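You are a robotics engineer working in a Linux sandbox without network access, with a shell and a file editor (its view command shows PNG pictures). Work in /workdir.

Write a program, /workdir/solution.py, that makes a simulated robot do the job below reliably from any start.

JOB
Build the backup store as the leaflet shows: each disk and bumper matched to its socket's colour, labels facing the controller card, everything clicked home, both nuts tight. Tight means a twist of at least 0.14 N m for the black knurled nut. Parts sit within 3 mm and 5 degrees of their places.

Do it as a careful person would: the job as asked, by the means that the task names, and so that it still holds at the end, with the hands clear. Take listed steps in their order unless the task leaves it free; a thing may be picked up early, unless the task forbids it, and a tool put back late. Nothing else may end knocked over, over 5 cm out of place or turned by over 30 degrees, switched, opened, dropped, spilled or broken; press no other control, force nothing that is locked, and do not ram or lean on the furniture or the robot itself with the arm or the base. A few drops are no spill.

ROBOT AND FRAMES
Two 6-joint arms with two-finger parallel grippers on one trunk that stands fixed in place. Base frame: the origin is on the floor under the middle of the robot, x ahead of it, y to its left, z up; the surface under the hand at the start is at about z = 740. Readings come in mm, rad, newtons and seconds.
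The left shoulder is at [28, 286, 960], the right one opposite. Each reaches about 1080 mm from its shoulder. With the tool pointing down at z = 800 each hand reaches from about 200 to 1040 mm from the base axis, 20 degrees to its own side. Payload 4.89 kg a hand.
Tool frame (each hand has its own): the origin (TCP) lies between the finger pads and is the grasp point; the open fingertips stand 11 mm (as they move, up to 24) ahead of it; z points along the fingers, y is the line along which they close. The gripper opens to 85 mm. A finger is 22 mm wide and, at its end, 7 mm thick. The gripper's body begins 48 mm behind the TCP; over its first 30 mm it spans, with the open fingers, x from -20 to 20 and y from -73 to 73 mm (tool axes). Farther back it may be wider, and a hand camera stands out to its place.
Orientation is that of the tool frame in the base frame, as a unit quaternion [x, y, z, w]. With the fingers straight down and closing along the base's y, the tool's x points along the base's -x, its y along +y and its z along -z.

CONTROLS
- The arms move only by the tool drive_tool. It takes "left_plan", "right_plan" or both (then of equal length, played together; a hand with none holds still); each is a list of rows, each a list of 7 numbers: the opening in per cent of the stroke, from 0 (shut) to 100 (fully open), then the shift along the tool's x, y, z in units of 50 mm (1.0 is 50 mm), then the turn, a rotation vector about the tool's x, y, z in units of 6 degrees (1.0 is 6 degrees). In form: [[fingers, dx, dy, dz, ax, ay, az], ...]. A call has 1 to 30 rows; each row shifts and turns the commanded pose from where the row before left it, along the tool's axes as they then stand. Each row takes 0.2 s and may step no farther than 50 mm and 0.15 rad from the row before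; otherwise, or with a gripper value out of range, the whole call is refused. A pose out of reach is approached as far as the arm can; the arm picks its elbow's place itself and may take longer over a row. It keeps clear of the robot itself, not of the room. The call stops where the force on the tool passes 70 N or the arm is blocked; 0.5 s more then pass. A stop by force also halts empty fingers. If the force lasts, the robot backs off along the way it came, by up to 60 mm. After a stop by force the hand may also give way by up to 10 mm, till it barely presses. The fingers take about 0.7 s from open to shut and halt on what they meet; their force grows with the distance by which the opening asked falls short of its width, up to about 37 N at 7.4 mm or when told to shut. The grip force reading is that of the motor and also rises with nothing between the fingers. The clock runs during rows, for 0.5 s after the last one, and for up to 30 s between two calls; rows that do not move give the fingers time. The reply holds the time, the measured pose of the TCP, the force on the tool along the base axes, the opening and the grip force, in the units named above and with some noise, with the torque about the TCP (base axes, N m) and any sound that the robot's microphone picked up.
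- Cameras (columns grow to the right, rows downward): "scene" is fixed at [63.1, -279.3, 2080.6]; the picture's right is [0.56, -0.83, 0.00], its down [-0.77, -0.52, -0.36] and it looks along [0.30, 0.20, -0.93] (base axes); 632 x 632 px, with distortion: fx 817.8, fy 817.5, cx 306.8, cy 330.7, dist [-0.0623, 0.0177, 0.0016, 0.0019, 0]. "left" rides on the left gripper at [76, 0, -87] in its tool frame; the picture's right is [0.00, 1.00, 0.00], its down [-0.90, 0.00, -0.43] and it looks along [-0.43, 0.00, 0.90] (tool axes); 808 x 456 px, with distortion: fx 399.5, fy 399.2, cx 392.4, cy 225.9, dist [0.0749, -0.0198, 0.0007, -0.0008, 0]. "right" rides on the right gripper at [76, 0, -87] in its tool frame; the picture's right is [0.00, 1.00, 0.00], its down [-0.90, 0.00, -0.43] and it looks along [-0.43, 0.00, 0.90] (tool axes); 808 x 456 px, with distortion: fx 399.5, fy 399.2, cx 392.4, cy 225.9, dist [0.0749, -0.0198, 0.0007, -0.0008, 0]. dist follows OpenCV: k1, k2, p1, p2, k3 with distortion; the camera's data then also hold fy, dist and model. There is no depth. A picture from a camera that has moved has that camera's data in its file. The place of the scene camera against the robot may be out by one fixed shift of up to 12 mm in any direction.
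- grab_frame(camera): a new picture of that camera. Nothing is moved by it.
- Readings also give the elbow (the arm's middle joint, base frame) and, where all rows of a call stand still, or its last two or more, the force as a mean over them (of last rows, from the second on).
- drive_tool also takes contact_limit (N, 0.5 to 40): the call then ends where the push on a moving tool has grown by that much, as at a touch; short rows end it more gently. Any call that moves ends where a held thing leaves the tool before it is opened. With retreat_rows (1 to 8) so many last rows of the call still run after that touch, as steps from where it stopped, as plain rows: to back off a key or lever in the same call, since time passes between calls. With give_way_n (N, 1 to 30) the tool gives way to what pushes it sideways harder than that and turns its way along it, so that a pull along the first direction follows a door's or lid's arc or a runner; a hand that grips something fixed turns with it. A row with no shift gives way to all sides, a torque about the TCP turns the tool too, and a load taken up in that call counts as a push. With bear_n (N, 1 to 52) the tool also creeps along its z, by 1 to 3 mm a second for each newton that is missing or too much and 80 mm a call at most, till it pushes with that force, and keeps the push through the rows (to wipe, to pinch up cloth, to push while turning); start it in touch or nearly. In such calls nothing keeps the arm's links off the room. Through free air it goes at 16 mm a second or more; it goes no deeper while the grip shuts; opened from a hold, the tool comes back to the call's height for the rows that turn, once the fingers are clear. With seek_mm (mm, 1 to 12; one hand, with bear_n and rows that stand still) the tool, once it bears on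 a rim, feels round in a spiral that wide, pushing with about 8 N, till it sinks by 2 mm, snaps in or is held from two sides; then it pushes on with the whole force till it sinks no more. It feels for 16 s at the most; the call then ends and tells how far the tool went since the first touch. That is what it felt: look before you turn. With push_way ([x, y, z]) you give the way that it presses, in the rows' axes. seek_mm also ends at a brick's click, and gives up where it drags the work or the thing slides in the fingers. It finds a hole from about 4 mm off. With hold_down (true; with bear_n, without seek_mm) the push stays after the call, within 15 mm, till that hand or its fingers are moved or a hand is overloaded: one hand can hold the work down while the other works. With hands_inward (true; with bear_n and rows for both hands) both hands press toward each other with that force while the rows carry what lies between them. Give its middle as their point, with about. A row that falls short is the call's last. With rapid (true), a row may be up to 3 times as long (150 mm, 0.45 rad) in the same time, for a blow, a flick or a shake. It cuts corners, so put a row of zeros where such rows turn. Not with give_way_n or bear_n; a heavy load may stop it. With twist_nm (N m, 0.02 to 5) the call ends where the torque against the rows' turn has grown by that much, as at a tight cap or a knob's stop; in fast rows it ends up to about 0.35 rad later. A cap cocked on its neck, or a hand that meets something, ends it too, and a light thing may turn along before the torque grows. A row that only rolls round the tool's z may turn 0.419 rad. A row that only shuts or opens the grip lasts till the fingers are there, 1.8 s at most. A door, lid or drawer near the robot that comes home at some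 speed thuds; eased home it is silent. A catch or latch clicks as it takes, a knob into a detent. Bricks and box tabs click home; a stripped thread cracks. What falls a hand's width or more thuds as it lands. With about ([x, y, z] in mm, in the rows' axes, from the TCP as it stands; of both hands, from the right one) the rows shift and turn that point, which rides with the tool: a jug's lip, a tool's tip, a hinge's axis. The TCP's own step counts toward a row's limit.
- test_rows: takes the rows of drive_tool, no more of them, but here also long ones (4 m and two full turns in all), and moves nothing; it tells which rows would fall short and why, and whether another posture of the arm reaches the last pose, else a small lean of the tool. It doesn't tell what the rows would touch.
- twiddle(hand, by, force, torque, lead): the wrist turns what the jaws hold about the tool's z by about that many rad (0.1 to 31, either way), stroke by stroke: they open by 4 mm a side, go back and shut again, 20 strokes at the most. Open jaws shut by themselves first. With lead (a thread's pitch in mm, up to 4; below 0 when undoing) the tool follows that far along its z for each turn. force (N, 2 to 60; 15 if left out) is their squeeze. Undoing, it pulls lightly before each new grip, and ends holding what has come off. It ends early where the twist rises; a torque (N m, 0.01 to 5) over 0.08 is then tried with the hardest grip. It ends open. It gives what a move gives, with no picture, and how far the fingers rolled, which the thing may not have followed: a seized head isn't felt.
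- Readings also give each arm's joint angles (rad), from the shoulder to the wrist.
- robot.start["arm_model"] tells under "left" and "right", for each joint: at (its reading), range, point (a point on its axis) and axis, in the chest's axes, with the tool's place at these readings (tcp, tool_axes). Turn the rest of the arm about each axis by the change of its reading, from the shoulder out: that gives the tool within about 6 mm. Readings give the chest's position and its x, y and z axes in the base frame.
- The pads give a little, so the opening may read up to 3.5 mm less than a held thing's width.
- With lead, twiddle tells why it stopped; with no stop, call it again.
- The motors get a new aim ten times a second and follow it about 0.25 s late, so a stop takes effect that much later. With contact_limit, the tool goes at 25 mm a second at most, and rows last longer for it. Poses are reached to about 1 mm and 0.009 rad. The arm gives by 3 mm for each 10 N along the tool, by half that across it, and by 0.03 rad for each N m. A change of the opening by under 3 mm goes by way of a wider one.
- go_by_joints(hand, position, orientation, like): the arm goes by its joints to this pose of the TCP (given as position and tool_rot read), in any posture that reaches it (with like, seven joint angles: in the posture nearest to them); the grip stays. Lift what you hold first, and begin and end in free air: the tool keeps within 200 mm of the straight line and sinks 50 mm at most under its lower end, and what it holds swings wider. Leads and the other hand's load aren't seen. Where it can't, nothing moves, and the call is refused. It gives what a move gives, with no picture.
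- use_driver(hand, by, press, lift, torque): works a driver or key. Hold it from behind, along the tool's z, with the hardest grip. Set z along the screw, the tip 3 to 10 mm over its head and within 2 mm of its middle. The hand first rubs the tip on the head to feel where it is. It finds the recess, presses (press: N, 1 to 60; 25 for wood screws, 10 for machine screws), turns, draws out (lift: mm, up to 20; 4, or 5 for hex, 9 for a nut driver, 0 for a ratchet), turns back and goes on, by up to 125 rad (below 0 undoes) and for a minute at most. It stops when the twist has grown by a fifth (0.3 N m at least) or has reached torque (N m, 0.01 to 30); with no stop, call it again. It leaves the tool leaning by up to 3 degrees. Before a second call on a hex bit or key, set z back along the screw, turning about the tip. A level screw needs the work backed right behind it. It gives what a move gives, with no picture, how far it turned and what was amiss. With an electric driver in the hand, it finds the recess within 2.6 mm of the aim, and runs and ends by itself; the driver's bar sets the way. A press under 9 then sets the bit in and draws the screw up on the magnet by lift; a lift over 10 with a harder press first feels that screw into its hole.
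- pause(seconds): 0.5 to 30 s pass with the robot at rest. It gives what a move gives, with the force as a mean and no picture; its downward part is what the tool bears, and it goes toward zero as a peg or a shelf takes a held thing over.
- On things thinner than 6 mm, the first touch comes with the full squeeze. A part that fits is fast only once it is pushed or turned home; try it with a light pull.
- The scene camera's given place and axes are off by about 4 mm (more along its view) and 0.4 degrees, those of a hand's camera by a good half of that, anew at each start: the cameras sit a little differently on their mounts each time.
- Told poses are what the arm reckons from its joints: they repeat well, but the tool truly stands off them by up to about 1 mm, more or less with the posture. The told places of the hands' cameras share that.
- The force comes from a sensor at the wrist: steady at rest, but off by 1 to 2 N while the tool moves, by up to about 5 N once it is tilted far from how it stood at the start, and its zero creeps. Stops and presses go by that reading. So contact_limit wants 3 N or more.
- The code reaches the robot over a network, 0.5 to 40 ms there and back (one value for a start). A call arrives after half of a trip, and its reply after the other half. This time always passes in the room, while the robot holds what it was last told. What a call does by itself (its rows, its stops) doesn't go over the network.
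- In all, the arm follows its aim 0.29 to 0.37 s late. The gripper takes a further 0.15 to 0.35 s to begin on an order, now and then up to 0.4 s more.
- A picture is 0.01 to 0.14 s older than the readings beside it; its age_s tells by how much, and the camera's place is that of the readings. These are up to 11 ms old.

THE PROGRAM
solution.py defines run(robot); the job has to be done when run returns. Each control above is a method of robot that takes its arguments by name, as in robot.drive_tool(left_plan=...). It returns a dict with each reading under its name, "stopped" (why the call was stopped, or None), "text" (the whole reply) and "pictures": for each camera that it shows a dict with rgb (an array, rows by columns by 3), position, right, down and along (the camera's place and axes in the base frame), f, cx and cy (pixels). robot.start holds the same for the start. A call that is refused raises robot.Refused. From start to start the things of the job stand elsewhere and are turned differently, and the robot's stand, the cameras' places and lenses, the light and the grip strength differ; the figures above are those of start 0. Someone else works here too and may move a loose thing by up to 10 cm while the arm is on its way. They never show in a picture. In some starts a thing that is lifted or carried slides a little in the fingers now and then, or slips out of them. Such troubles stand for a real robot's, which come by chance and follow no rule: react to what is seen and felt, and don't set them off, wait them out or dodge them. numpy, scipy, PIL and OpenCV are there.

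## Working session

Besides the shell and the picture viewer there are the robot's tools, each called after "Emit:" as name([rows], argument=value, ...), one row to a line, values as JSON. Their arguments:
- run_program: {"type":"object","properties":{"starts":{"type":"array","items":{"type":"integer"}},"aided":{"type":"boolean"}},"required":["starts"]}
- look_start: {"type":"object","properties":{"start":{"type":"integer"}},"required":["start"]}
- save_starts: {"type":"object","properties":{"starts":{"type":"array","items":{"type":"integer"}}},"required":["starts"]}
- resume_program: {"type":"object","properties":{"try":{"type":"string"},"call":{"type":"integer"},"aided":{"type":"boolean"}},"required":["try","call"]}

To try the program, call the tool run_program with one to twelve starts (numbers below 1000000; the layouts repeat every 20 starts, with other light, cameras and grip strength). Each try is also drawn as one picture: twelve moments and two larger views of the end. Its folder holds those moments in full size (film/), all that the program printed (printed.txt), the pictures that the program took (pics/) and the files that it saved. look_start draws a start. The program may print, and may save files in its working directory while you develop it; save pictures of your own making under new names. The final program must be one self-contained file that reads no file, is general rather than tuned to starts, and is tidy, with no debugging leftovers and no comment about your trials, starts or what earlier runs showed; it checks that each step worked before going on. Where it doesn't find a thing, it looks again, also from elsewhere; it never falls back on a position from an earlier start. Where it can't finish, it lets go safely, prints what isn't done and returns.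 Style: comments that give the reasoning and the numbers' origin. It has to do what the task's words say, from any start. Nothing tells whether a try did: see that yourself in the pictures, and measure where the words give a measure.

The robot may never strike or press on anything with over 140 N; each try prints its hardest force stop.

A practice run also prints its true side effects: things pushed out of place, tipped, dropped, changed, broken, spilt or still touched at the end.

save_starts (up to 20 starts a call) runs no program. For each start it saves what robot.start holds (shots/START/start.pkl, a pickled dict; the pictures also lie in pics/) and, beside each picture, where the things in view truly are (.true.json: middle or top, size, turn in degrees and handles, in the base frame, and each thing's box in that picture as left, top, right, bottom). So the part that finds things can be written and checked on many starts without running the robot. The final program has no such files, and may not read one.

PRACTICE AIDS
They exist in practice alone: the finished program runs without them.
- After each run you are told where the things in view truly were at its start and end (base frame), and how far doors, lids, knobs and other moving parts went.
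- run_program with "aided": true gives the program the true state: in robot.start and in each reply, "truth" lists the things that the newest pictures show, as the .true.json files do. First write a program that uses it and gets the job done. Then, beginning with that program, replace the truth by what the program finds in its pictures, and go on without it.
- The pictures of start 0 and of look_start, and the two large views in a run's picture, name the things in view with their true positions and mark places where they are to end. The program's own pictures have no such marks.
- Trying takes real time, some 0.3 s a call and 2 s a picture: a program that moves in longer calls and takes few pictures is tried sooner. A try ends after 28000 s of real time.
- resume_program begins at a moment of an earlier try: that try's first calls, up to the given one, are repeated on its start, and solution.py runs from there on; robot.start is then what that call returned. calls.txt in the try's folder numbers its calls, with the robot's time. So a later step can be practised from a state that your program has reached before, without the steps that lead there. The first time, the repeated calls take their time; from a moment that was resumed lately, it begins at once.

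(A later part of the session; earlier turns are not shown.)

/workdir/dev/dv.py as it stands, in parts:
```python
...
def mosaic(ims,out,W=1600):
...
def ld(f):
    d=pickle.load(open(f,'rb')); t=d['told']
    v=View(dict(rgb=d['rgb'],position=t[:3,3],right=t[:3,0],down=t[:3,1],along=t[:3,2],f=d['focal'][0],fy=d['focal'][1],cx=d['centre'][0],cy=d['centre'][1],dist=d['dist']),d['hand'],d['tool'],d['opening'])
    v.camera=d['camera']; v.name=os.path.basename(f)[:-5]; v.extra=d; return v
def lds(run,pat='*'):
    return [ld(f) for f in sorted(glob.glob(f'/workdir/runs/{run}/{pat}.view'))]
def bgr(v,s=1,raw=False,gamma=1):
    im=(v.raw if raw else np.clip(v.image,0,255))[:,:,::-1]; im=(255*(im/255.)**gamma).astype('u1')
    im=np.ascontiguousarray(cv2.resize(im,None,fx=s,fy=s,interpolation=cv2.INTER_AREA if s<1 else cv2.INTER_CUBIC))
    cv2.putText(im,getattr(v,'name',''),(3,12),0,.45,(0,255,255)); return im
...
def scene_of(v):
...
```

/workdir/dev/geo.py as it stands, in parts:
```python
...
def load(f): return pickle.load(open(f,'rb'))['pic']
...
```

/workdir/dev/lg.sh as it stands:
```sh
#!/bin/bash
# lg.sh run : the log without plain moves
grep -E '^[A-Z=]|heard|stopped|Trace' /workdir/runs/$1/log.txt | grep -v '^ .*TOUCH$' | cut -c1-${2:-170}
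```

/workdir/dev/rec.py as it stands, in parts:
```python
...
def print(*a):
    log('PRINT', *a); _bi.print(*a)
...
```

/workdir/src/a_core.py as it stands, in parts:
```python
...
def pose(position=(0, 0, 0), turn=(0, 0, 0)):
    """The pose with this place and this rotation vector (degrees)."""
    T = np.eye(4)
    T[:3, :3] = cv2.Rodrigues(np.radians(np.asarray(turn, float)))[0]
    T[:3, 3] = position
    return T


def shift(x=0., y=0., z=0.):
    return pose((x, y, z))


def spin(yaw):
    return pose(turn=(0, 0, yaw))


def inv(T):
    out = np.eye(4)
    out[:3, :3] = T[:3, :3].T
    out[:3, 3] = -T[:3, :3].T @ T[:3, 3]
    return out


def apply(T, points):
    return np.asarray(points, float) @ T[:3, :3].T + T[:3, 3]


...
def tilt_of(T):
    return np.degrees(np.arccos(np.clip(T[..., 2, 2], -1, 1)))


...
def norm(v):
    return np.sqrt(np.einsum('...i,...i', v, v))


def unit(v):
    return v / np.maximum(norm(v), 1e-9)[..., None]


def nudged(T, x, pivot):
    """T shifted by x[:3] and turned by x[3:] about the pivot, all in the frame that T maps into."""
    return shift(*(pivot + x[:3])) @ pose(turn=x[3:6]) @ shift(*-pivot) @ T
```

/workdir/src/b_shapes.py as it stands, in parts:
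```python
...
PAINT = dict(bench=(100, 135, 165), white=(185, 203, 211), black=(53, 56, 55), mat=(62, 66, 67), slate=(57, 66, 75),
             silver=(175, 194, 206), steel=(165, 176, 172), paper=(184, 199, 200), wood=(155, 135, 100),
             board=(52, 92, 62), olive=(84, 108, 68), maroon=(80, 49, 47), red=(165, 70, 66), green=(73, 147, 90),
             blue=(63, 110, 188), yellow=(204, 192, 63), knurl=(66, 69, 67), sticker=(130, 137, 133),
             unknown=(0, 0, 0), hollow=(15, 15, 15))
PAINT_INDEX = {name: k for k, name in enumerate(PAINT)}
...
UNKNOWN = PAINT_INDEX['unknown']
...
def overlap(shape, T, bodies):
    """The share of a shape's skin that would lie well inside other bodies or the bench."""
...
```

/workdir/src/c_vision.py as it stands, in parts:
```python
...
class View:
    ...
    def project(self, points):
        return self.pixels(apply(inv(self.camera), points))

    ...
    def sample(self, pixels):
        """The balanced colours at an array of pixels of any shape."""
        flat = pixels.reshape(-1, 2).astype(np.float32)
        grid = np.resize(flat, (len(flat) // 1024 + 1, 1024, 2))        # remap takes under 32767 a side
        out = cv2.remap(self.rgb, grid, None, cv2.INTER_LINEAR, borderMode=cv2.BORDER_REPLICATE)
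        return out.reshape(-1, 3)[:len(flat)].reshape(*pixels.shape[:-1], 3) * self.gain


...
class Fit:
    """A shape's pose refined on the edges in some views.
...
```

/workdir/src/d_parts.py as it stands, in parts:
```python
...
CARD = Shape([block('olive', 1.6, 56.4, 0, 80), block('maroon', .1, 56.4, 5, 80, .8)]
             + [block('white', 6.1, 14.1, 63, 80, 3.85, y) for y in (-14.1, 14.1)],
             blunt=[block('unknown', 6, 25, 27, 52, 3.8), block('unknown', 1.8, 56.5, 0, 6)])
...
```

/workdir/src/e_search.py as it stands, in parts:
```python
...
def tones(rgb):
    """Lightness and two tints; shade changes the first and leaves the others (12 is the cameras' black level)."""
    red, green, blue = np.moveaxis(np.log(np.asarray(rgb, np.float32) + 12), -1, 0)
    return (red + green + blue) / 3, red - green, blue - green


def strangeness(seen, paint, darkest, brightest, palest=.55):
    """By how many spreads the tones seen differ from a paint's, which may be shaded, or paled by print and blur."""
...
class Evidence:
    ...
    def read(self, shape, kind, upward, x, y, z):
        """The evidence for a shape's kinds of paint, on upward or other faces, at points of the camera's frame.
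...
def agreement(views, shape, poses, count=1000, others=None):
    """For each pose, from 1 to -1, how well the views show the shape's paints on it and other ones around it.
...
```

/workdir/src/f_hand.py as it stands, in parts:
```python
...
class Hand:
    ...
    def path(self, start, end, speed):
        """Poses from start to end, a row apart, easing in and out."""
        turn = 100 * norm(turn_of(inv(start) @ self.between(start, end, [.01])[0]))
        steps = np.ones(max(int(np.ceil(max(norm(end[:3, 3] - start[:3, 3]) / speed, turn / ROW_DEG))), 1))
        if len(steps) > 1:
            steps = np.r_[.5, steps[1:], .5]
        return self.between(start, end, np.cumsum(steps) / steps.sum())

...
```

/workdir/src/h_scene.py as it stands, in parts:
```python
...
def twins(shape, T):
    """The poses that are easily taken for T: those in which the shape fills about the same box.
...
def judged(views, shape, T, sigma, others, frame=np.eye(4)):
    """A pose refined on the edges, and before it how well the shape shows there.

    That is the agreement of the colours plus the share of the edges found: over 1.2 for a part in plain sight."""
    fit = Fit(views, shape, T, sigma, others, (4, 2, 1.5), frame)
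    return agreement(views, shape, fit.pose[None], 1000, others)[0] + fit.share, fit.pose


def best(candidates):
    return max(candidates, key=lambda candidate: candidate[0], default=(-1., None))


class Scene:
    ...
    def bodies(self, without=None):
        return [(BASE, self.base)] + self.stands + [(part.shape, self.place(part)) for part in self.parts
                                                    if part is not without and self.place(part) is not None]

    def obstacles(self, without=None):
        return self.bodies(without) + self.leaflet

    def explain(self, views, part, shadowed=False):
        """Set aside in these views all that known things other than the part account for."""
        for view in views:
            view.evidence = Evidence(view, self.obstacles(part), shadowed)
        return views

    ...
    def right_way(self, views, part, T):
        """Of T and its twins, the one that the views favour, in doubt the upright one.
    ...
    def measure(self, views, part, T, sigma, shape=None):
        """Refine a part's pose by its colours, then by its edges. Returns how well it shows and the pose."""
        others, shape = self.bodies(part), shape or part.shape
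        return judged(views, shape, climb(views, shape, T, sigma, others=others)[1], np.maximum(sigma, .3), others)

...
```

View /workdir/v/a.png

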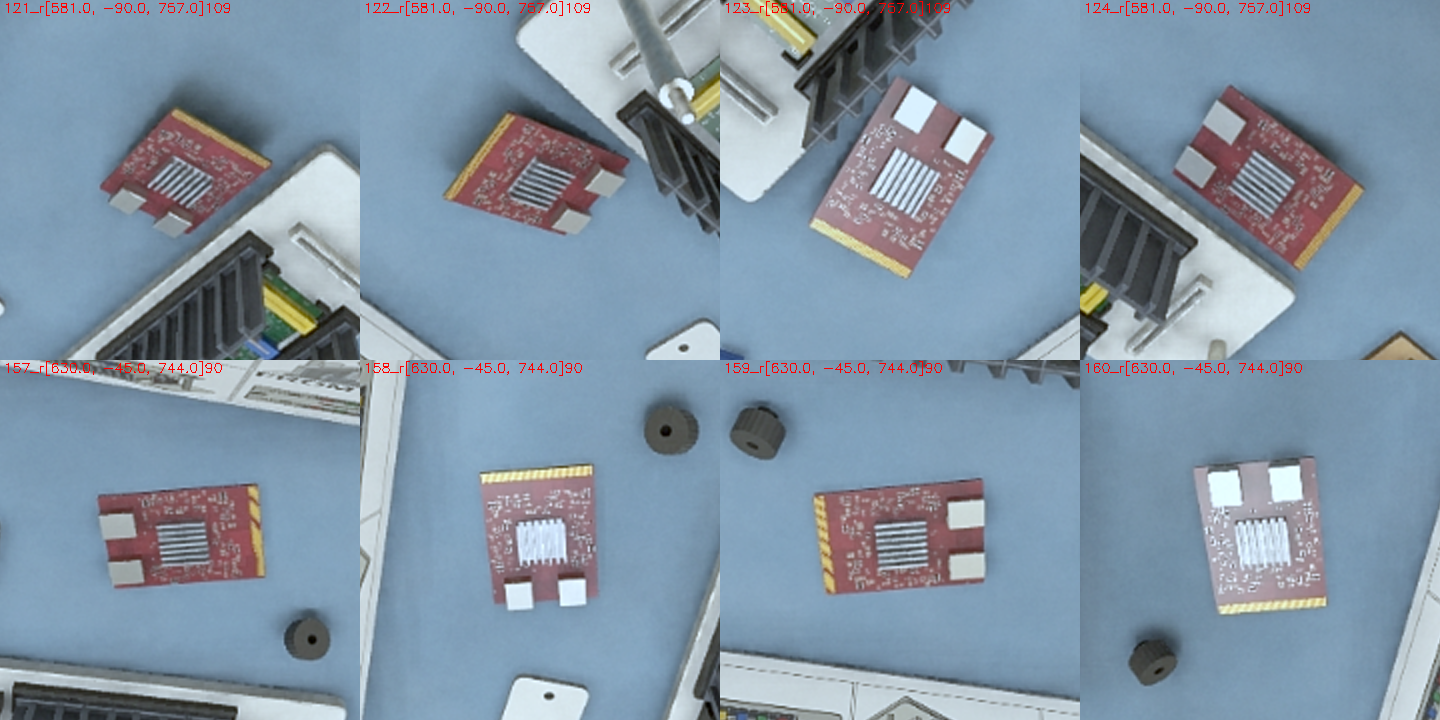

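```bash
cd /workdir; cat src/e_search.py; cat dev/s1.py
```

```text
# ------------------------------------------------------------------ finding shapes by their colours

# How much darker and lighter than its paint a face may show (in logarithms): upright ones, then upward ones.
SHADES = ((-.85, -.05), (-.3, .2))
SHADOWED = ((-1.1, -.05), (-.9, .2))            # the same deep in a rack, or right under the hand


def tones(rgb):
    """Lightness and two tints; shade changes the first and leaves the others (12 is the cameras' black level)."""
    red, green, blue = np.moveaxis(np.log(np.asarray(rgb, np.float32) + 12), -1, 0)
    return (red + green + blue) / 3, red - green, blue - green


def strangeness(seen, paint, darkest, brightest, palest=.55):
    """By how many spreads the tones seen differ from a paint's, which may be shaded, or paled by print and blur."""
    light, red, blue = tones(PAINT_RGB[paint])
    grey = tones(PAINT['white'])
    tint = np.array([red - grey[1], blue - grey[2]])
    red, blue = seen[1] - grey[1], seen[2] - grey[2]
    strength = np.clip((red * tint[0] + blue * tint[1]) / (tint @ tint + 1e-6), palest, 1.1)
    spread = .025 + .07 * norm(tint) + 1.2 * np.exp(-seen[0])           # dark pixels are grainier
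    off = np.maximum(np.maximum(seen[0] - light - brightest, light + darkest - seen[0]), 0) / .08
    return np.sqrt(off ** 2 + ((red - strength * tint[0]) ** 2 + (blue - strength * tint[1]) ** 2) / spread ** 2)


class Evidence:
    """A view without its lens distortion, telling for each pixel and paint: 1 it is that paint, -1 it is not.

    A colour that the bench or one of the known bodies accounts for tells nothing, nor does what those hide."""

    def __init__(self, view, bodies=(), shadowed=False):
        source = lens_map(*[tuple(values.tolist()) for values in (view.focal, view.centre, view.dist, view.size)])
        self.tones = tones(cv2.remap(cv2.blur(view.rgb * view.gain, (3, 3)), source, None, cv2.INTER_LINEAR))
        seen = cv2.inRange(source, (0, 0), tuple((view.size - 1).tolist())) // 255
        for shape, T in gripper_bodies(view):
            for box in shape.blocks:
                corners = apply(inv(view.camera) @ T, list(itertools.product(*box.T)))
                flat = view.centre + view.focal * corners[:, :2] / corners[:, 2:]
                cv2.fillConvexPoly(seen, cv2.convexHull(flat.astype(np.int32)), 0)
        seen[[0, -1]] = seen[:, [0, -1]] = 0
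        self.seen, self.focal, self.centre = seen.astype(np.int8), view.focal.tolist(), (view.centre + .5).tolist()
        self.layers = self.kinds = None
        self.unlike_bench = self.unexplained = strangeness(self.tones, PAINT_INDEX['bench'], -.7, .2, .9)
        self.depth, self.shades = None, (SHADOWED if shadowed else SHADES)
        if bodies:
            self.explain(view, bodies, source[1::3, 1::3])

    def explain(self, view, bodies, pixels):
        """Draw the bodies through a coarse grid of pixels; each counts a step wider, and hides a step less."""
        def spread(values, how):
            coarse = how(values.reshape(pixels.shape[:2]).astype(np.float32), np.ones((3, 3)))
            return cv2.resize(coarse, self.seen.shape[::-1], interpolation=cv2.INTER_NEAREST)

        rays = view.rays(pixels)
        depth, paints, _, body = cast(bodies, view.camera[:3, 3], rays)
        self.depth = spread(np.where(body < 0, 1e4, depth * (rays @ view.camera[:3, 2]) + 4), cv2.dilate)
        for paint in np.unique(paints[body >= 0]):
            strange = strangeness(self.tones, paint, -.85, .2) if paint < UNKNOWN else 1.5
            self.unexplained = np.where(spread(paints == paint, cv2.dilate), np.minimum(self.unexplained, strange),
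                                        self.unexplained)

    def layer(self, paint, shade):
        """The evidence for one paint, in per cent. From 3.2 spreads on a colour is taken to be another."""
        strange = strangeness(self.tones, paint, *shade)
        value = np.minimum(np.minimum(3.2, self.unlike_bench) - strange, np.maximum(self.unexplained - strange, 0))
        return (np.clip(value, -1, 1) * 100).astype(np.int8)

    def locate(self, x, y, z):
        """The number of the pixel that shows each point of the camera's frame, and whether it is in sight."""
        height, width = self.seen.shape
        z = np.maximum(z, 1)
        at = (np.clip(y / z * self.focal[1] + self.centre[1], 0, height - 1).astype(np.int32) * width
              + np.clip(x / z * self.focal[0] + self.centre[0], 0, width - 1).astype(np.int32))
        return at, self.seen.take(at) * (self.depth is None or z < self.depth.take(at))

    def read(self, shape, kind, upward, x, y, z):
        """The evidence for a shape's kinds of paint, on upward or other faces, at points of the camera's frame.

        Also whether each point is in sight."""
        if self.kinds != shape.kinds:
            self.kinds = shape.kinds
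            self.layers = np.array([self.layer(paint, shade) for paint in shape.kinds for shade in self.shades])
        at, seen = self.locate(x, y, z)
        return self.layers.take(at + (2 * kind + upward) * self.seen.size) * seen * np.float32(.01), seen


@functools.cache
def swatch(shape, count):
    """About count points at which to test a shape: on its skin, and in a halo 4 mm outside the edges of its hull.

    Returns the points, two normals for each, their kinds of paint and their groups: one for each kind, and the last
    for the halo. A point of the halo lies outside the outline when its first face is in sight and its second is not."""
    points, normals, paints = shape.skin
    kinds = shape.kinds
    areas = np.bincount(paints, minlength=UNKNOWN)[kinds]
    shares = .6 * count * areas ** .3 / np.sum(areas ** .3)         # small patches tell like shapes apart
    rows = [(*points[k], *normals[k], 0, 0, 0, kind, kind) for kind, paint in enumerate(kinds)
            for k in np.flatnonzero(paints == paint)[:int(shares[kind]) + 1]]
    half = np.ptp(shape.hull, axis=0) / 2 + 4
    faces = np.r_[np.eye(3), -np.eye(3)]
    for first, second in itertools.product(faces, faces):
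        along = np.cross(first, second)
        many = int(.05 * count * abs(along @ half) / half.sum() + .7 * along.any())
        for s in (2 * np.arange(many) + 1) / max(many, 1) - 1:
            point = shape.hull.mean(0) + (first + second + along * s) * half
            nearest = np.argmin(norm(points - point) + 1e3 * (normals @ first < .5))
            if paints[nearest] in kinds:
                rows.append((*point, *first, *second, kinds.index(paints[nearest]), len(kinds)))
    rows = np.array(rows, np.float32)
    groups = np.eye(len(kinds) + 1, dtype=np.float32)[rows[:, 10].astype(int)]
    return rows[:, :3], rows[:, 3:6], rows[:, 6:9], rows[:, 9].astype(np.int32), groups


def agreement(views, shape, poses, count=1000, others=None):
    """For each pose, from 1 to -1, how well the views show the shape's paints on it and other ones around it.

    With others, what those bodies and the shape itself hide at the first pose is left out."""
    points, first, second, kind, groups = swatch(shape, count)
    halo, middles = groups[:, -1] > 0, poses[:, :3] @ np.r_[shape.middle, 1]
    total, mass = np.zeros((2, len(poses), groups.shape[1]))
    for view in views:
        x, y, z = apply(inv(view.camera), middles).T
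        wide, high = view.size / view.focal / 2
        sighted = (np.abs(x) < z * wide + shape.length / 2) & (np.abs(y) < z * high + shape.length / 2)
        bare = True
        if others is not None and sighted.any():
            way = apply(poses[0], points) - view.camera[:3, 3]
            bare = halo | (cast([(shape, poses[0])] + others, view.camera[:3, 3], unit(way))[0] > norm(way) - 2)
        for some in np.array_split(np.flatnonzero(sighted), sighted.sum() * count // 50000 + 1):
            T = (inv(view.camera)[:3] @ poses[some]).astype(np.float32)
            eye = -np.einsum('nij,ni->nj', T[:, :, :3], T[:, :, 3])
            facing, flank = [(eye @ n.T - np.sum(points * n, 1)) / norm(eye)[:, None] for n in (first, second)]
            weight = np.where(halo, (facing > 0) & (flank < 0), np.maximum(facing, 0)) * bare
            x, y, z = (T.reshape(-1, 4) @ np.c_[points, np.ones_like(points[:, 0])].T).reshape(
                -1, 3, len(points)).transpose(1, 0, 2)
            value, seen = view.evidence.read(shape, kind, poses[some, 2, :3] @ first.T > .6, x, y, z)
            total[some] += (weight * value) @ groups
            mass[some] += (weight * seen) @ groups
    total[:, -1] *= -1
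    # The worst group counts most; one that is barely in sight tells nothing either way.
    return -np.log(np.mean(np.exp(-1.5 * total / (mass + .06 * groups.sum(0) + 1e-6)), 1)) / 1.5


@functools.cache
def telltales(shape):
    """The spots of a shape that have another paint when it is turned end for end: points, normals and both paints."""
    points, normals, paints = shape.skin
    marked = np.c_[points, 5 * normals]
    distance, twin = KDTree(marked).query(marked * (-1, -1, 1, -1, -1, 1), 4)
    # Where the four nearest spots agree, it is clear of the paint's border.
    other = np.where(np.ptp(paints[twin], axis=1) == 0, paints[twin[:, 0]], UNKNOWN)
    unlike = norm(PAINT_RGB[paints] - PAINT_RGB[other]) > 30
    telling = np.flatnonzero((distance[:, 0] < 2) & unlike & (np.maximum(paints, other) < UNKNOWN))[:400]
    return points[telling], normals[telling], paints[telling], other[telling]


def right_end(views, shape, T, others):
    """From 1 to -1, how surely the views show the shape at T and not turned end for end; 0 if they cannot tell."""
    points, normals, *paints = telltales(shape)
    points, normals, total, mass = apply(T, points), normals @ T[:3, :3].T, 0., len(points) / 50
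    for view in views:
        way, at = points - view.camera[:3, 3], view.project(points)
        depth = cast([(shape, T)] + others + gripper_bodies(view), view.camera[:3, 3], unit(way))[0]
        weight = np.maximum(-np.sum(unit(way) * normals, 1), 0) * view.inside(at) * (depth > norm(way) - 1)
        seen, shade = tones(view.sample(at)), np.array(SHADOWED)[1 * (normals[:, 2] > .6)].T
        own, other = [np.choose(np.searchsorted(shape.kinds, paint),
                                [strangeness(seen, kind, *shade) for kind in shape.kinds]) for paint in paints]
        total, mass = total + weight @ ((other - own) / (other + own + 1)), mass + weight.sum()
    return total / mass


def fan_upright(views, T):
    """The fan's pose with the right edge on top, if a close view shows its sticker: the frame is alike on all four.

    The sticker is 10 x 19 mm and its "12 V" runs downward: the 2 lies just over its middle, a blank just under it."""
    y, z = np.meshgrid(np.arange(-14, 14.1, .5), np.arange(14, -14.1, -.5))
    hub, sticker = np.stack([0 * y + 7.7, y, z + FAN.middle[2]], -1), np.pad(np.ones((39, 21), np.float32), ((3,), (12,)))
    readings = [(.1, T)]                        # the blank shows some 30 per cent brighter
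    for view, turn in itertools.product(views, range(0, 360, 90)):
        S = T @ nudged(np.eye(4), np.r_[0, 0, 0, turn, 0, 0], FAN.middle)
        patch = view.sample(view.project(apply(S, hub))).mean(-1)
        _, likeness, _, (column, row) = cv2.minMaxLoc(cv2.matchTemplate(patch, sticker, cv2.TM_CCOEFF_NORMED))
        line = patch[row:, column + 17:column + 28].mean(1) + 1
        if likeness > .8 and unit(apply(inv(S), view.camera[:3, 3]) - FAN.middle)[0] > .35:
            readings.append((line[23:28].mean() / line[17:22].mean() - 1, S))
    return max(readings, key=lambda reading: reading[0])[1]


def jostled(shape, T, steps, frame):
    """Many poses: T shifted by steps[:, :3] and turned by steps[:, 3:] about its middle, in the axes of frame."""
    turns = Rotation.from_rotvec(steps[:, 3:] @ frame[:3, :3].T, degrees=True).as_matrix()
    poses = np.tile(T, (len(steps), 1, 1))
    poses[:, :3, :3] = turns @ T[:3, :3]
    poses[:, :3, 3] = apply(T, shape.middle) + steps[:, :3] @ frame[:3, :3].T - poses[:, :3, :3] @ shape.middle
    return poses


def climb(views, shape, T, sigma, frame=np.eye(4), others=None):
    """The best agreement near a pose, and its pose: rounds of random tries, the first as far off as sigma."""
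    random = np.random.default_rng(0)
    for scale in np.geomspace(1, .12, 7 if min(sigma) < 1 else 14):
        steps = random.normal(size=(48, 6)) * np.asarray(sigma) * scale
        steps[0] = 0
        poses = jostled(shape, T, steps, frame)
        scores = agreement(views, shape, poses, 300, others)
        T = poses[scores.argmax()]
    return agreement(views, shape, T[None], 1000, others)[0], T


def votes(views, shape, places):
    """For each place, from 1 to -1, how well the views agree that it has one of the shape's paints."""
    kind, upward = np.divmod(np.arange(2 * len(shape.kinds), dtype=np.int32)[:, None], 2)
    total, mass = np.zeros(len(places)), np.full(len(places), .5)
    for view in views:
        value, seen = view.evidence.read(shape, kind, upward, *apply(inv(view.camera), places).T.astype(np.float32))
        total, mass = total + value.max(0), mass + seen
    return total / mass


def search(views, shape, tries, sigma, most, others=()):
    """The likeliest poses of a shape that the other bodies leave room for, with their agreement, best first.

    tries lists pairs of rotations and places for the middle of its hull; each is tried with each."""
    def sift(poses, count, kept):
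        return poses[np.argsort(-agreement(views, shape, poses, count))[:kept]]

    poses, found = [], []
    for turns, middles in tries:
        some = np.tile(np.eye(4, dtype=np.float32), (len(middles), len(turns), 1, 1))
        some[..., :3, :3] = turns
        some[..., :3, 3] = middles[:, None] - turns @ shape.hull.mean(0)
        poses.append(sift(some.reshape(-1, 4, 4), 40, 15000))
    poses = sift(np.concatenate(poses), 150, 4000).astype(float)
    while len(poses) and len(found) < most:
        if overlap(shape, poses[0], others) < .15:
            found.append(climb(views, shape, poses[0], sigma))
        # Poses within 18 mm and 30 degrees lead to the same top; so do all at its place if it is round.
        apart = norm(poses[:, :3] @ np.r_[shape.middle, 1] - apply(poses[0], shape.middle))
        alike = np.einsum('nij,ij->n', poses[:, :3, :3], poses[0, :3, :3]) > 2.73
        if not len(shape.boxes):
            alike = np.abs(poses[:, :3, 2] @ poses[0, :3, 2]) > .87
        poses = poses[(apart > 18) | ~alike]
    return sorted(found, key=lambda f: -f[0])


def bare_bench(views):
    """The places (x, y), 8 mm apart, that lie in large patches of the bench's colour."""
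    grid = np.stack(np.meshgrid(np.arange(0, 1300, 8.), np.arange(-900, 900, 8.), [BENCH_Z]), -1)[:, :, 0]
    tally = np.zeros(grid.shape[:2])
    for view in views:
        evidence = view.evidence
        at, seen = evidence.locate(*np.moveaxis(apply(inv(view.camera), grid), -1, 0))
        tally += np.where(evidence.unlike_bench.take(at) < 2, 1, -.5) * seen
    patches = cv2.morphologyEx((tally > 0).astype(np.uint8), cv2.MORPH_OPEN, np.ones((3, 3)))
    _, labels, stats, _ = cv2.connectedComponentsWithStats(patches)
    return grid[(stats[:, cv2.CC_STAT_AREA] > 100)[labels] & (patches > 0)][:, :2]


def inside_by(outline, places):
    """How far each place lies inside a convex outline (below 0: outside)."""
    inward = unit(np.roll(outline, -1, 0) - outline)[:, ::-1] * [-1, 1]
    return np.min(places @ inward.T - np.sum(outline * inward, 1), 1)
"""s1.py run part first_view_no n_views n_examine_start: replay a search + examine offline"""
exec(open('/workdir/dev/dv.py').read())
import time
run,name,a,n=sys.argv[1],sys.argv[2],int(sys.argv[3]),int(sys.argv[4])
vs=[ld(glob.glob(f'runs/{run}/{k:03d}_*.view')[0]) for k in range(a,a+n)]
sc=scene_of(vs[0]); p=[q for q in sc.parts if q.name==name and not q.seated][0]
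tr=[t for v in vs for t in v.extra['truth'] if name.split()[0] in t['name'] and name.split()[-1] in t['name'] and 'rack' not in t['name']]
c=np.r_[(p.last if n==4 else sc.base)[:2,3],BENCH_Z]; t0=time.time()
for T in sc.sightings(p,vs,c,250 if n==4 else 620,[]):
    m=apply(T,p.shape.middle); t=min(tr,key=lambda t:norm(t['centre']-m))
    print('%.2f'%judged(vs,p.shape,T,(1,)*6,sc.bodies(p))[0],m,'tilt %.0f yaw %.0f'%(tilt_of(T),yaw_of(T)),'err',t['centre']-m,t['yaw'],t['tilt'])
print('cpu %.0f'%(time.time()-t0))
```

```bash
cd /workdir; export OMP_NUM_THREADS=1; grep -n -A12 '^PAINT = ' src/b_shapes.py; cat > dev/t1.py <<'E'
exec(open('/workdir/dev/dv.py').read())
print([t for t in ld('runs/018_start20/157_r_card_searchfor.view').extra['truth'] if 'card' in t['name']])
def tp(t):
    # flat, face up
    return None
for a in (157,121):
    vs=[ld(glob.glob(f'runs/018_start20/{k:03d}_*.view')[0]) for k in range(a,a+4)]
    sc=scene_of(vs[0]); p=[q for q in sc.parts if q.name=='card'][0]; sc.explain(vs,p)
    t=[t for t in vs[0].extra['truth'] if 'card' in t['name']][0]; c=np.array(t['centre'],float)
    cands=[shift(*c)@spin(y)@pose(turn=(0,-t['tilt'],0))@shift(*-CARD.middle) for y in range(0,360,10)]
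    r=best([sc.measure(vs,p,T,(1,1,1,2,2,2)) for T in sorted(cands,key=lambda T:-agreement(vs,CARD,T[None])[0])[:8]]); T=r[1]
    print('shows %.2f agree %.2f'%(r[0],agreement(vs,CARD,T[None])[0]),apply(T,CARD.middle)-c,tilt_of(T),'overlap',overlap(CARD,T,sc.obstacles(p)))
    pts,nr,pa=CARD.skin
    for v in vs:
        o=[]
        for k in ('maroon','white'):
            m=(pa==PAINT_INDEX[k])&(nr[:,0]>.9); s=v.sample(v.project(apply(T,pts[m]))); se=tones(s)
            o.append('%s rgb %s strange %.1f light %.2f'%(k,np.median(s,0).round(),np.median(strangeness(se,PAINT_INDEX[k],-.3,.2)),np.median(se[0])-tones(PAINT[k])[0]))
        print(v.name[:3],'agree %.2f'%agreement([v],CARD,T[None])[0],o)
E
python3 dev/t1.py
```

```text
9:PAINT = dict(bench=(100, 135, 165), white=(185, 203, 211), black=(53, 56, 55), mat=(62, 66, 67), slate=(57, 66, 75),
10-             silver=(175, 194, 206), steel=(165, 176, 172), paper=(184, 199, 200), wood=(155, 135, 100),
11-             board=(52, 92, 62), olive=(84, 108, 68), maroon=(80, 49, 47), red=(165, 70, 66), green=(73, 147, 90),
12-             blue=(63, 110, 188), yellow=(204, 192, 63), knurl=(66, 69, 67), sticker=(130, 137, 133),
13-             unknown=(0, 0, 0), hollow=(15, 15, 15))
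14-PAINT_INDEX = {name: k for k, name in enumerate(PAINT)}
15-PAINT_RGB = np.array(list(PAINT.values()), float)
16-UNKNOWN = PAINT_INDEX['unknown']
17-
18-
19-def enter_boxes(boxes, origin, rays):
20-    """For boxes (each a low and a high corner) x rays: where the ray enters (inf: never); also for each axis alone."""
21-    steep = np.ascontiguousarray(1 / np.where(np.abs(rays) < 1e-9, 1e-9, rays).T)
[{'name': 'red controller card', 'centre': [630.0, -45.0, 744.0], 'size': [8.0, 56.0, 80.0], 'yaw': 105.0, 'tilt': 90, 'foot_top_z': [740.0, 748.0]}]
shows 0.83 agree 0.03 [ 0.54 -0.43 -1.  ] 88.82822057543889 overlap 0.0
157 agree 0.22 ['maroon rgb [99. 55. 58.] strange 2.1 light 0.15', 'white rgb [132. 140. 144.] strange 1.3 light -0.34']
158 agree -0.09 ['maroon rgb [122.  97. 107.] strange 4.7 light 0.55', 'white rgb [204. 229. 247.] strange 1.8 light 0.12']
159 agree 0.27 ['maroon rgb [109.  68.  72.] strange 1.8 light 0.29', 'white rgb [178. 192. 190.] strange 1.5 light -0.06']
160 agree -0.28 ['maroon rgb [142. 136. 149.] strange 7.9 light 0.80', 'white rgb [222. 254. 288.] strange 3.1 light 0.23']
shows 1.03 agree 0.21 [ 0.62 -0.6  -0.48] 108.79492275018349 overlap 0.01
121 agree 0.25 ['maroon rgb [93. 54. 58.] strange 2.0 light 0.13', 'white rgb [113. 128. 134.] strange 2.3 light -0.44']
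122 agree 0.26 ['maroon rgb [99. 55. 57.] strange 2.1 light 0.14', 'white rgb [132. 142. 144.] strange 1.4 light -0.33']
123 agree -0.08 ['maroon rgb [123.  99. 107.] strange 4.7 light 0.56', 'white rgb [203. 231. 247.] strange 2.6 light 0.12']
124 agree 0.27 ['maroon rgb [94. 51. 56.] strange 2.1 light 0.10', 'white rgb [122. 133. 143.] strange 1.6 light -0.39']
```

```bash
cd /workdir; dev/lg.sh 018_start31 165 | grep -E '^(==|PRINT|DROP|DRAG|TAKE|SEARCH|EXAMINE|INSPECT|GAVE)|stopped' | awk '/== card/{f=1} /== yellow disk/{f=0} f' | cut -c1-150 | grep -v 'EXAMINE [-0]\.[0-6]' | head -30; echo; dev/lg.sh 018_start31 200 | grep -E '^(==|PRINT|DROP|DRAG|TAKE|SEARCH|INSPECT|GAVE|HOLD|PUSH|SEEK|BASE)|stopped|heard' | awk '/== green bumper/{f=1} /== red bumper/{f=0} f' | head -34
```

```text
== card call 407 cpu 266
INSPECT card ['1.21', '1.21'] moved (-1.4,-0.0,-0.3 / 0.0,1.8,0.4) true [ 0.2 -0.7  0.4] dyaw -1 tilt 1
TAKE card right seats w56 cost 0.0 lean 2 m7 ['0.97'] opening 56.0
DROP card at [80.  1. 51.] 
PRINT card: it slipped out of the fingers
== card call 428 cpu 270
SEARCH cpu 66 card None {'name': 'red controller card', 'centre': [427.0, 13.0, 799.0], 'size': [8.0, 56.0, 80.0], 'yaw': -88.0, 'tilt': 19, 'foot_top
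PRINT card: it is not to be seen
== card call 519 cpu 335
SEARCH cpu 59 card None {'name': 'red controller card', 'centre': [427.0, 13.0, 799.0], 'size': [8.0, 56.0, 80.0], 'yaw': -88.0, 'tilt': 19, 'foot_top
PRINT card: it is not to be seen
== card call 610 cpu 394
 1476 r 664.4,-412.1,1005.5 h99 e-4.6,1.0,127.1/5.2,1.0,-1.5 F-1,2,5 M-0.13,-0.26,0.01 w85.5 q0 stopped in row 12 (right hand): the force on the tool 
SEARCH cpu 34 card (661.1,-372.5,820.1 / 108.5,-128.0,-10.6) true [-224.2  389.9   17.5] dyaw 11 tilt 19
PRINT card: the way was cut short: stopped in row 12 (right hand): the force on the tool passed its limit at 77 N (the readings are from after the sto
== card call 690 cpu 428
INSPECT card ['0.33', '-0.06'] moved  true [-224.2  389.9   17.5] dyaw 11 tilt 19
PRINT card: it is no longer where it was
== card call 697 cpu 430
EXAMINE -0.04 (330.4,-495.5,821.6 / -171.9,26.0,0.4) tilt 174 true [ 93.3 505.1  17.3] dyaw -71 tilt 19
SEARCH cpu 45 card None {'name': 'red controller card', 'centre': [427.0, 13.0, 799.0], 'size': [8.0, 56.0, 80.0], 'yaw': -88.0, 'tilt': 19, 'foot_top
PRINT card: it is not to be seen
== card call 791 cpu 475
EXAMINE -0.37 (599.4,-594.5,786.8 / 0.2,144.1,-63.2) tilt 128 true [-183.7  636.3   37.7] dyaw 83 tilt 19
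EXAMINE -0.48 (606.7,-604.1,751.3 / 3.0,4.1,-148.0) tilt 4 true [-176.3  621.2    8. ] dyaw 60 tilt 19
SEARCH cpu 56 card None {'name': 'red controller card', 'centre': [427.0, 13.0, 799.0], 'size': [8.0, 56.0, 80.0], 'yaw': -88.0, 'tilt': 19, 'foot_top
PRINT card: it is not to be seen
GAVE UP card

== green bumper call 1278 cpu 630
INSPECT green bumper ['1.64', '1.66'] moved (-0.8,0.1,-0.0 / -0.0,-0.0,0.1) true [-0.1  0.1  0.1] dyaw 0 tilt 0
TAKE green bumper right seats w76 cost 0.8 lean 0 m7 ['1.49'] opening 76.0
DROP green bumper at [187. 102. 106.] 
PRINT green bumper: it slipped out of the fingers
== green bumper call 1298 cpu 632
SEARCH cpu 14 green bumper (540.9,-140.7,740.5 / -7.2,1.2,172.6) true [-0.3 -0.4  0.7] dyaw 0 tilt 90
INSPECT green bumper ['1.37', '1.39'] moved (-0.1,0.0,0.3 / -0.8,-0.9,0.0) true [-0.4 -0.2  0.3] dyaw 0 tilt 90
TAKE green bumper right seats w76 cost 0.8 lean 4 m7 ['1.31'] opening 76.0
HOLD green bumper same (0.2,0.0,0.4 / 0.2,0.0,-0.3) 1.33 slid 0.89 swung 0.00 true [ 0.4 -0.7  0.5] dyaw 4 tilt 94
BASE 0.78 (-0.6,0.1,-0.5 / 0.0,0.0,0.2)
HOLD green bumper same (0.3,0.0,0.3 / 0.1,0.0,-0.2) 0.97 slid 0.69 swung 0.00 true [-0.2 -0.4 -0.4] dyaw 5 tilt 94
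BASE 0.72 (0.0,-0.1,0.7 / 0.0,0.1,0.0)
SEEK at gap 6.6
PUSH green bumper False gap 6.5 
HOLD green bumper MOVED (-0.8,0.0,0.1 / 0.2,7.3,-0.2) 1.33 slid 0.90 swung 1.63 true [ 0.3 -0.  -0.2] dyaw 1 tilt 94
BASE 0.80 (0.2,-0.2,-0.4 / -0.0,-0.1,-0.0)
HOLD green bumper same (1.0,0.0,-2.0 / 0.3,8.6,-0.3) 1.50 slid 0.56 swung 1.48 true [-0.   1.9 -2. ] dyaw -4 tilt 87
BASE 0.68 (-0.1,0.1,0.0 / 0.0,0.0,-0.0)
SEEK at gap 9.2
PUSH green bumper False gap 8.9 
HOLD green bumper same (-0.6,0.0,-0.2 / 0.2,7.5,-0.3) 1.49 slid 0.95 swung 1.49 true [ 0.6  0.  -0.4] dyaw -7 tilt 86
BASE 0.72 (-0.0,-0.2,-0.1 / -0.0,0.0,0.2)
HOLD green bumper same (-0.8,0.0,0.0 / 0.2,7.5,-0.3) 1.38 slid 0.59 swung 1.41 true [ 0.3  0.4 -0.1] dyaw -1 tilt 87
BASE 0.71 (0.1,0.0,0.2 / 0.0,0.0,-0.2)
SEEK at gap 7.3
PUSH green bumper False gap 7.1 
HOLD green bumper same (-0.9,0.0,0.2 / 0.2,7.5,-0.3) 1.53 slid 0.65 swung 1.37 true [ 0.5  0.  -0.2] dyaw 5 tilt 83
HOLD green bumper same (-0.9,0.0,0.1 / 0.2,7.7,-0.4) 1.59 slid 0.62 swung 1.59 true [ 0.8 -0.2 -0.7] dyaw 0 tilt 83
PRINT green bumper: it does not go home
== green bumper call 1407 cpu 660
INSPECT green bumper ['1.24', '1.38'] moved (-0.7,-1.6,-0.3 / -0.5,-0.6,-0.3) true [-0.4 -0.7  0.6] dyaw -0 tilt 90
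TAKE green bumper right seats w76 cost 0.8 lean 3 m7 ['1.31'] opening 76.0
HOLD green bumper same (-0.4,0.1,-0.6 / 0.4,-0.0,-0.4) 1.31 slid 0.72 swung 0.00 true [ 0.3 -0.5  0.3] dyaw 22 tilt 93
```

```bash
cd /workdir; export OMP_NUM_THREADS=1; cat > dev/t1.py <<'E'
exec(open('/workdir/dev/dv.py').read())
def crop(v,name,r=90,s=2):
    t=[t for t in v.extra['truth'] if name in t['name']]
    if not t: return np.zeros((10,10,3),'u1')
    c=v.project(np.array([t[0]['centre']],float))[0]; im=bgr(v,s,gamma=.7); x,y=np.clip(c,r,np.array([808,456])-r).astype(int)
    im=np.ascontiguousarray(im[(y-r)*s:(y+r)*s,(x-r)*s:(x+r)*s]); cv2.putText(im,v.name[:5]+str(t[0]['centre'])+str(t[0]['tilt']),(3,12),0,.45,(0,0,255)); return im
vs=lds('018_start31','*green-bumper_examine')[:4]
ims=[crop(v,'green bumper') for v in vs]+[crop(v,'card') for v in lds('018_start31','*card_searchfor')[:4]]
mosaic(ims,'v/a.png',1440)
sc=scene_of(vs[0]); p=[q for q in sc.parts if q.name=='green bumper'][0]; T=p.pose; p.pose=None; sc.explain(vs,p); others=sc.bodies(p)
for tw in twins(p.shape,T):
    f=Fit(vs,p.shape,tw,(1.5,1.5,1.5,3,3,3),others,(6,3,1.5)); print('tilt %.0f'%tilt_of(f.pose),f.pose[:3,2],'agree %.2f found %.0f exp %.0f'%(agreement(vs,p.shape,f.pose[None],2000,others)[0],f.found,f.expected),apply(f.pose,p.shape.middle))
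E
python3 dev/t1.py
```

```text
tilt 179 [-0.02  0.   -1.  ] agree 0.79 found 383 exp 1149 [ 540.03 -140.88  748.96]
tilt 179 [-0.02  0.   -1.  ] agree 0.79 found 383 exp 1149 [ 540.03 -140.88  748.96]
tilt 5 [0.09 0.   1.  ] agree 0.83 found 193 exp 396 [ 540.35 -140.68  747.72]
tilt 5 [0.09 0.   1.  ] agree 0.82 found 193 exp 396 [ 540.35 -140.67  747.72]
tilt 99 [ 0.98 -0.13 -0.16] agree 0.87 found 308 exp 558 [ 540.01 -141.08  747.9 ]
tilt 94 [-0.99  0.13 -0.07] agree 0.79 found 305 exp 716 [ 540.34 -140.96  746.9 ]
tilt 99 [ 0.98 -0.13 -0.16] agree 0.87 found 306 exp 558 [ 540.01 -141.08  747.89]
tilt 94 [-0.99  0.13 -0.07] agree 0.79 found 303 exp 716 [ 540.35 -140.96  746.91]
```

View /workdir/v/a.png

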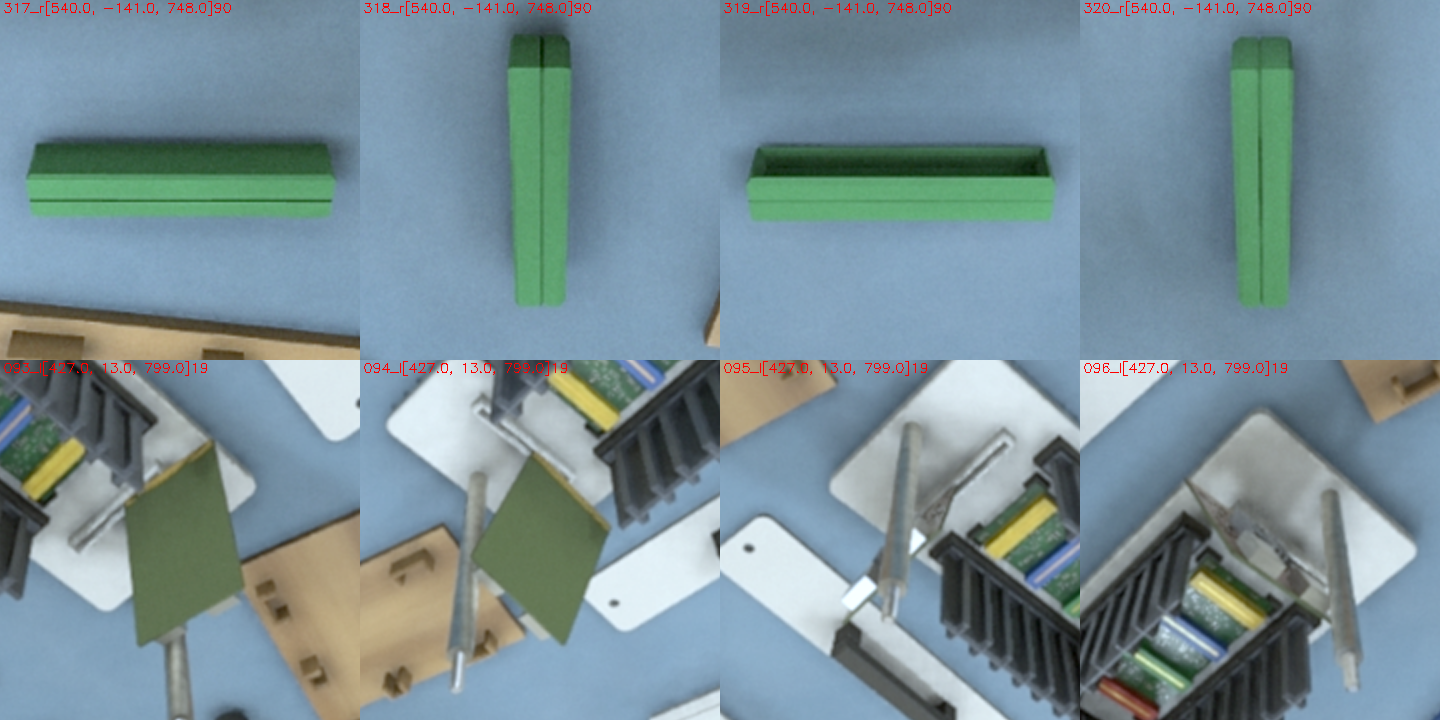

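```bash
cd /workdir; export OMP_NUM_THREADS=1; cat > dev/t1.py <<'E'
exec(open('/workdir/dev/dv.py').read())
def valley(views,shape,T):
    x,y=np.meshgrid(np.arange(-8.5,8.6,.5),np.arange(-28,28.1,2),indexing='ij'); out=[]
    for view in views:
        if unit(apply(inv(T),view.camera[:3,3]))[2]<-.3:
            seen=tones(view.sample(view.project(apply(T,np.stack([x,y,0*x],-1)))))
            seen=[np.median(s,1) for s in seen]
            own=strangeness(seen,[k for k in shape.kinds if k<UNKNOWN][0],-2,.4)<3.2
            lit=np.where(own,seen[0],0)
            rims=np.minimum(np.maximum.accumulate(lit),np.maximum.accumulate(lit[::-1])[::-1])
            out.append((rims-ndimage.grey_closing(seen[0],5))[8:-8].max())
    return out
for f in sorted(glob.glob('runs/01[3-8]_*/')):
    fs=sorted(glob.glob(f+'*bumper_examine.view'))
    for k in range(0,len(fs)-3,4):
        d=pickle.load(open(fs[k],'rb')); name=os.path.basename(fs[k]).split('_')[2].replace('-',' ')
        T=[p[1] for p in d['state']['parts'] if p[0]==name][0]; t=[t for t in d['truth'] if t['name']==name]
        if not t or norm(t[0]['centre']-T[:3,3])>25: continue
        vs=[ld(q) for q in fs[k:k+4]]; sc=scene_of(vs[0]); p=[q for q in sc.parts if q.name==name][0]; p.pose=None; sc.explain(vs,p)
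        T=sc.right_way(vs,p,sc.measure(vs,p,T,(1,1,1,2,2,2))[1]); T=judged(vs,p.shape,T,(1,)*6,sc.bodies(p))[1]
        o=[]
        for turn in range(0,360,90):
            S=T@nudged(np.eye(4),np.r_[0,0,0,0,turn,0],p.shape.hull.mean(0)); o.append('%.0f:%s'%(tilt_of(S),np.array(valley(vs,p.shape,S))))
        print(f[5:-1],vs[0].name[:3],name[:4],'z%.0f true'%t[0]['centre'][2],t[0]['tilt'],' '.join(o))
E
python3 dev/t1.py
```

```text
013_start28 084 yell z747 true 0 1:[] 91:[0.19] 179:[0.02 0.   0.   0.02] 89:[0.04]
014_start29 117 gree z747 true 0 0:[] 90:[0.29] 180:[0.01 0.01 0.02 0.04] 90:[0.33]
018_start20 395 blue z747 true 180 177:[0.85 0.1  0.42 0.21] 93:[0.] 3:[] 87:[0.04]
018_start20 403 blue z748 true 90 94:[0.88] 4:[] 86:[0.] 176:[0.03 0.01 0.   0.01]
018_start20 413 blue z748 true 90 89:[0.29] 179:[0.01 0.   0.01 0.  ] 91:[0.76] 1:[]
018_start24 173 yell z753 true 0 73:[0.11] 163:[0.04 0.01 0.01 0.  ] 107:[0.03] 17:[]
018_start24 196 blue z764 true 19 18:[] 72:[-4.27] 162:[0.   0.05 0.   0.16] 108:[0.07]
018_start24 219 red  z753 true 0 0:[] 90:[0.36] 180:[0.01 0.   0.01 0.01] 90:[0.47]
018_start31 317 gree z748 true 90 5:[] 95:[0.2] 175:[0.02 0.   0.01 0.  ] 85:[0.85]
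018_start31 394 red  z753 true 0 0:[] 90:[0.17] 180:[0.01 0.02 0.01 0.01] 90:[0.08]
018_start33 309 yell z793 true 120 92:[-4.3 -3.5] 98:[-3.5  -4.67] 88:[ 0.14 -4.87] 82:[0.01]
```

```bash
cd /workdir; export OMP_NUM_THREADS=1; python3 - <<'E'
s=open('dev/t1.py').read()
s=s.replace("own=strangeness(seen,[k for k in shape.kinds if k<UNKNOWN][0],-2,.4)<3.2","own=strangeness(seen,[k for k in shape.kinds if k<UNKNOWN][0],-2,.3,.85)<2.5")
s=s.replace("lit=np.where(own,seen[0],0)","lit=ndimage.minimum_filter(np.where(own,seen[0],0),2)")
s+='''
r=[]
for f in sorted(glob.glob('runs/014_*/*bumper_inspect.view')):
    v=ld(f); name=os.path.basename(f).split('_')[2].replace('-',' '); sc=scene_of(v); p=[q for q in sc.parts if q.name==name][0]
    T=judged([v],p.shape,p.pose,(1,1,.3,.3,.3,1),[])[1]
    for turn in (90,180,270): r+=valley([v],p.shape,T@nudged(np.eye(4),np.r_[0,0,0,0,turn,0],p.shape.hull.mean(0)))
print(len(r),np.sort(r)[-12:],np.sort(r)[:5])
'''
open('dev/t1.py','w').write(s)
E
python3 dev/t1.py
```

```text
013_start28 084 yell z747 true 0 1:[] 91:[0.07] 179:[0.02 0.   0.   0.02] 89:[0.02]
014_start29 117 gree z747 true 0 0:[] 90:[0.] 180:[0.   0.   0.01 0.03] 90:[0.02]
018_start20 395 blue z747 true 180 177:[0.83 0.09 0.36 0.19] 93:[0.] 3:[] 87:[0.03]
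018_start20 403 blue z748 true 90 94:[0.56] 4:[] 86:[0.] 176:[0.02 0.01 0.   0.01]
018_start20 413 blue z748 true 90 89:[0.15] 179:[0. 0. 0. 0.] 91:[0.53] 1:[]
018_start24 173 yell z753 true 0 73:[0.1] 163:[ 0.02  0.01  0.   -0.  ] 107:[0.02] 17:[]
018_start24 196 blue z764 true 19 18:[] 72:[-4.27] 162:[0.   0.04 0.   0.  ] 108:[0.06]
018_start24 219 red  z753 true 0 0:[] 90:[0.02] 180:[0.   0.   0.01 0.  ] 90:[0.07]
018_start31 317 gree z748 true 90 5:[] 95:[0.] 175:[0.   0.   0.01 0.  ] 85:[0.53]
018_start31 394 red  z753 true 0 0:[] 90:[0.01] 180:[ 0.    0.01 -0.    0.  ] 90:[0.]
018_start33 309 yell z793 true 120 92:[-4.3 -3.5] 98:[-3.5  -4.67] 88:[-2.71 -4.87] 82:[0.]
87 [0.07 0.07 0.07 0.08 0.09 0.09 0.1  0.1  0.12 0.16 0.16 0.26] [-0. -0. -0.  0.  0.]
```

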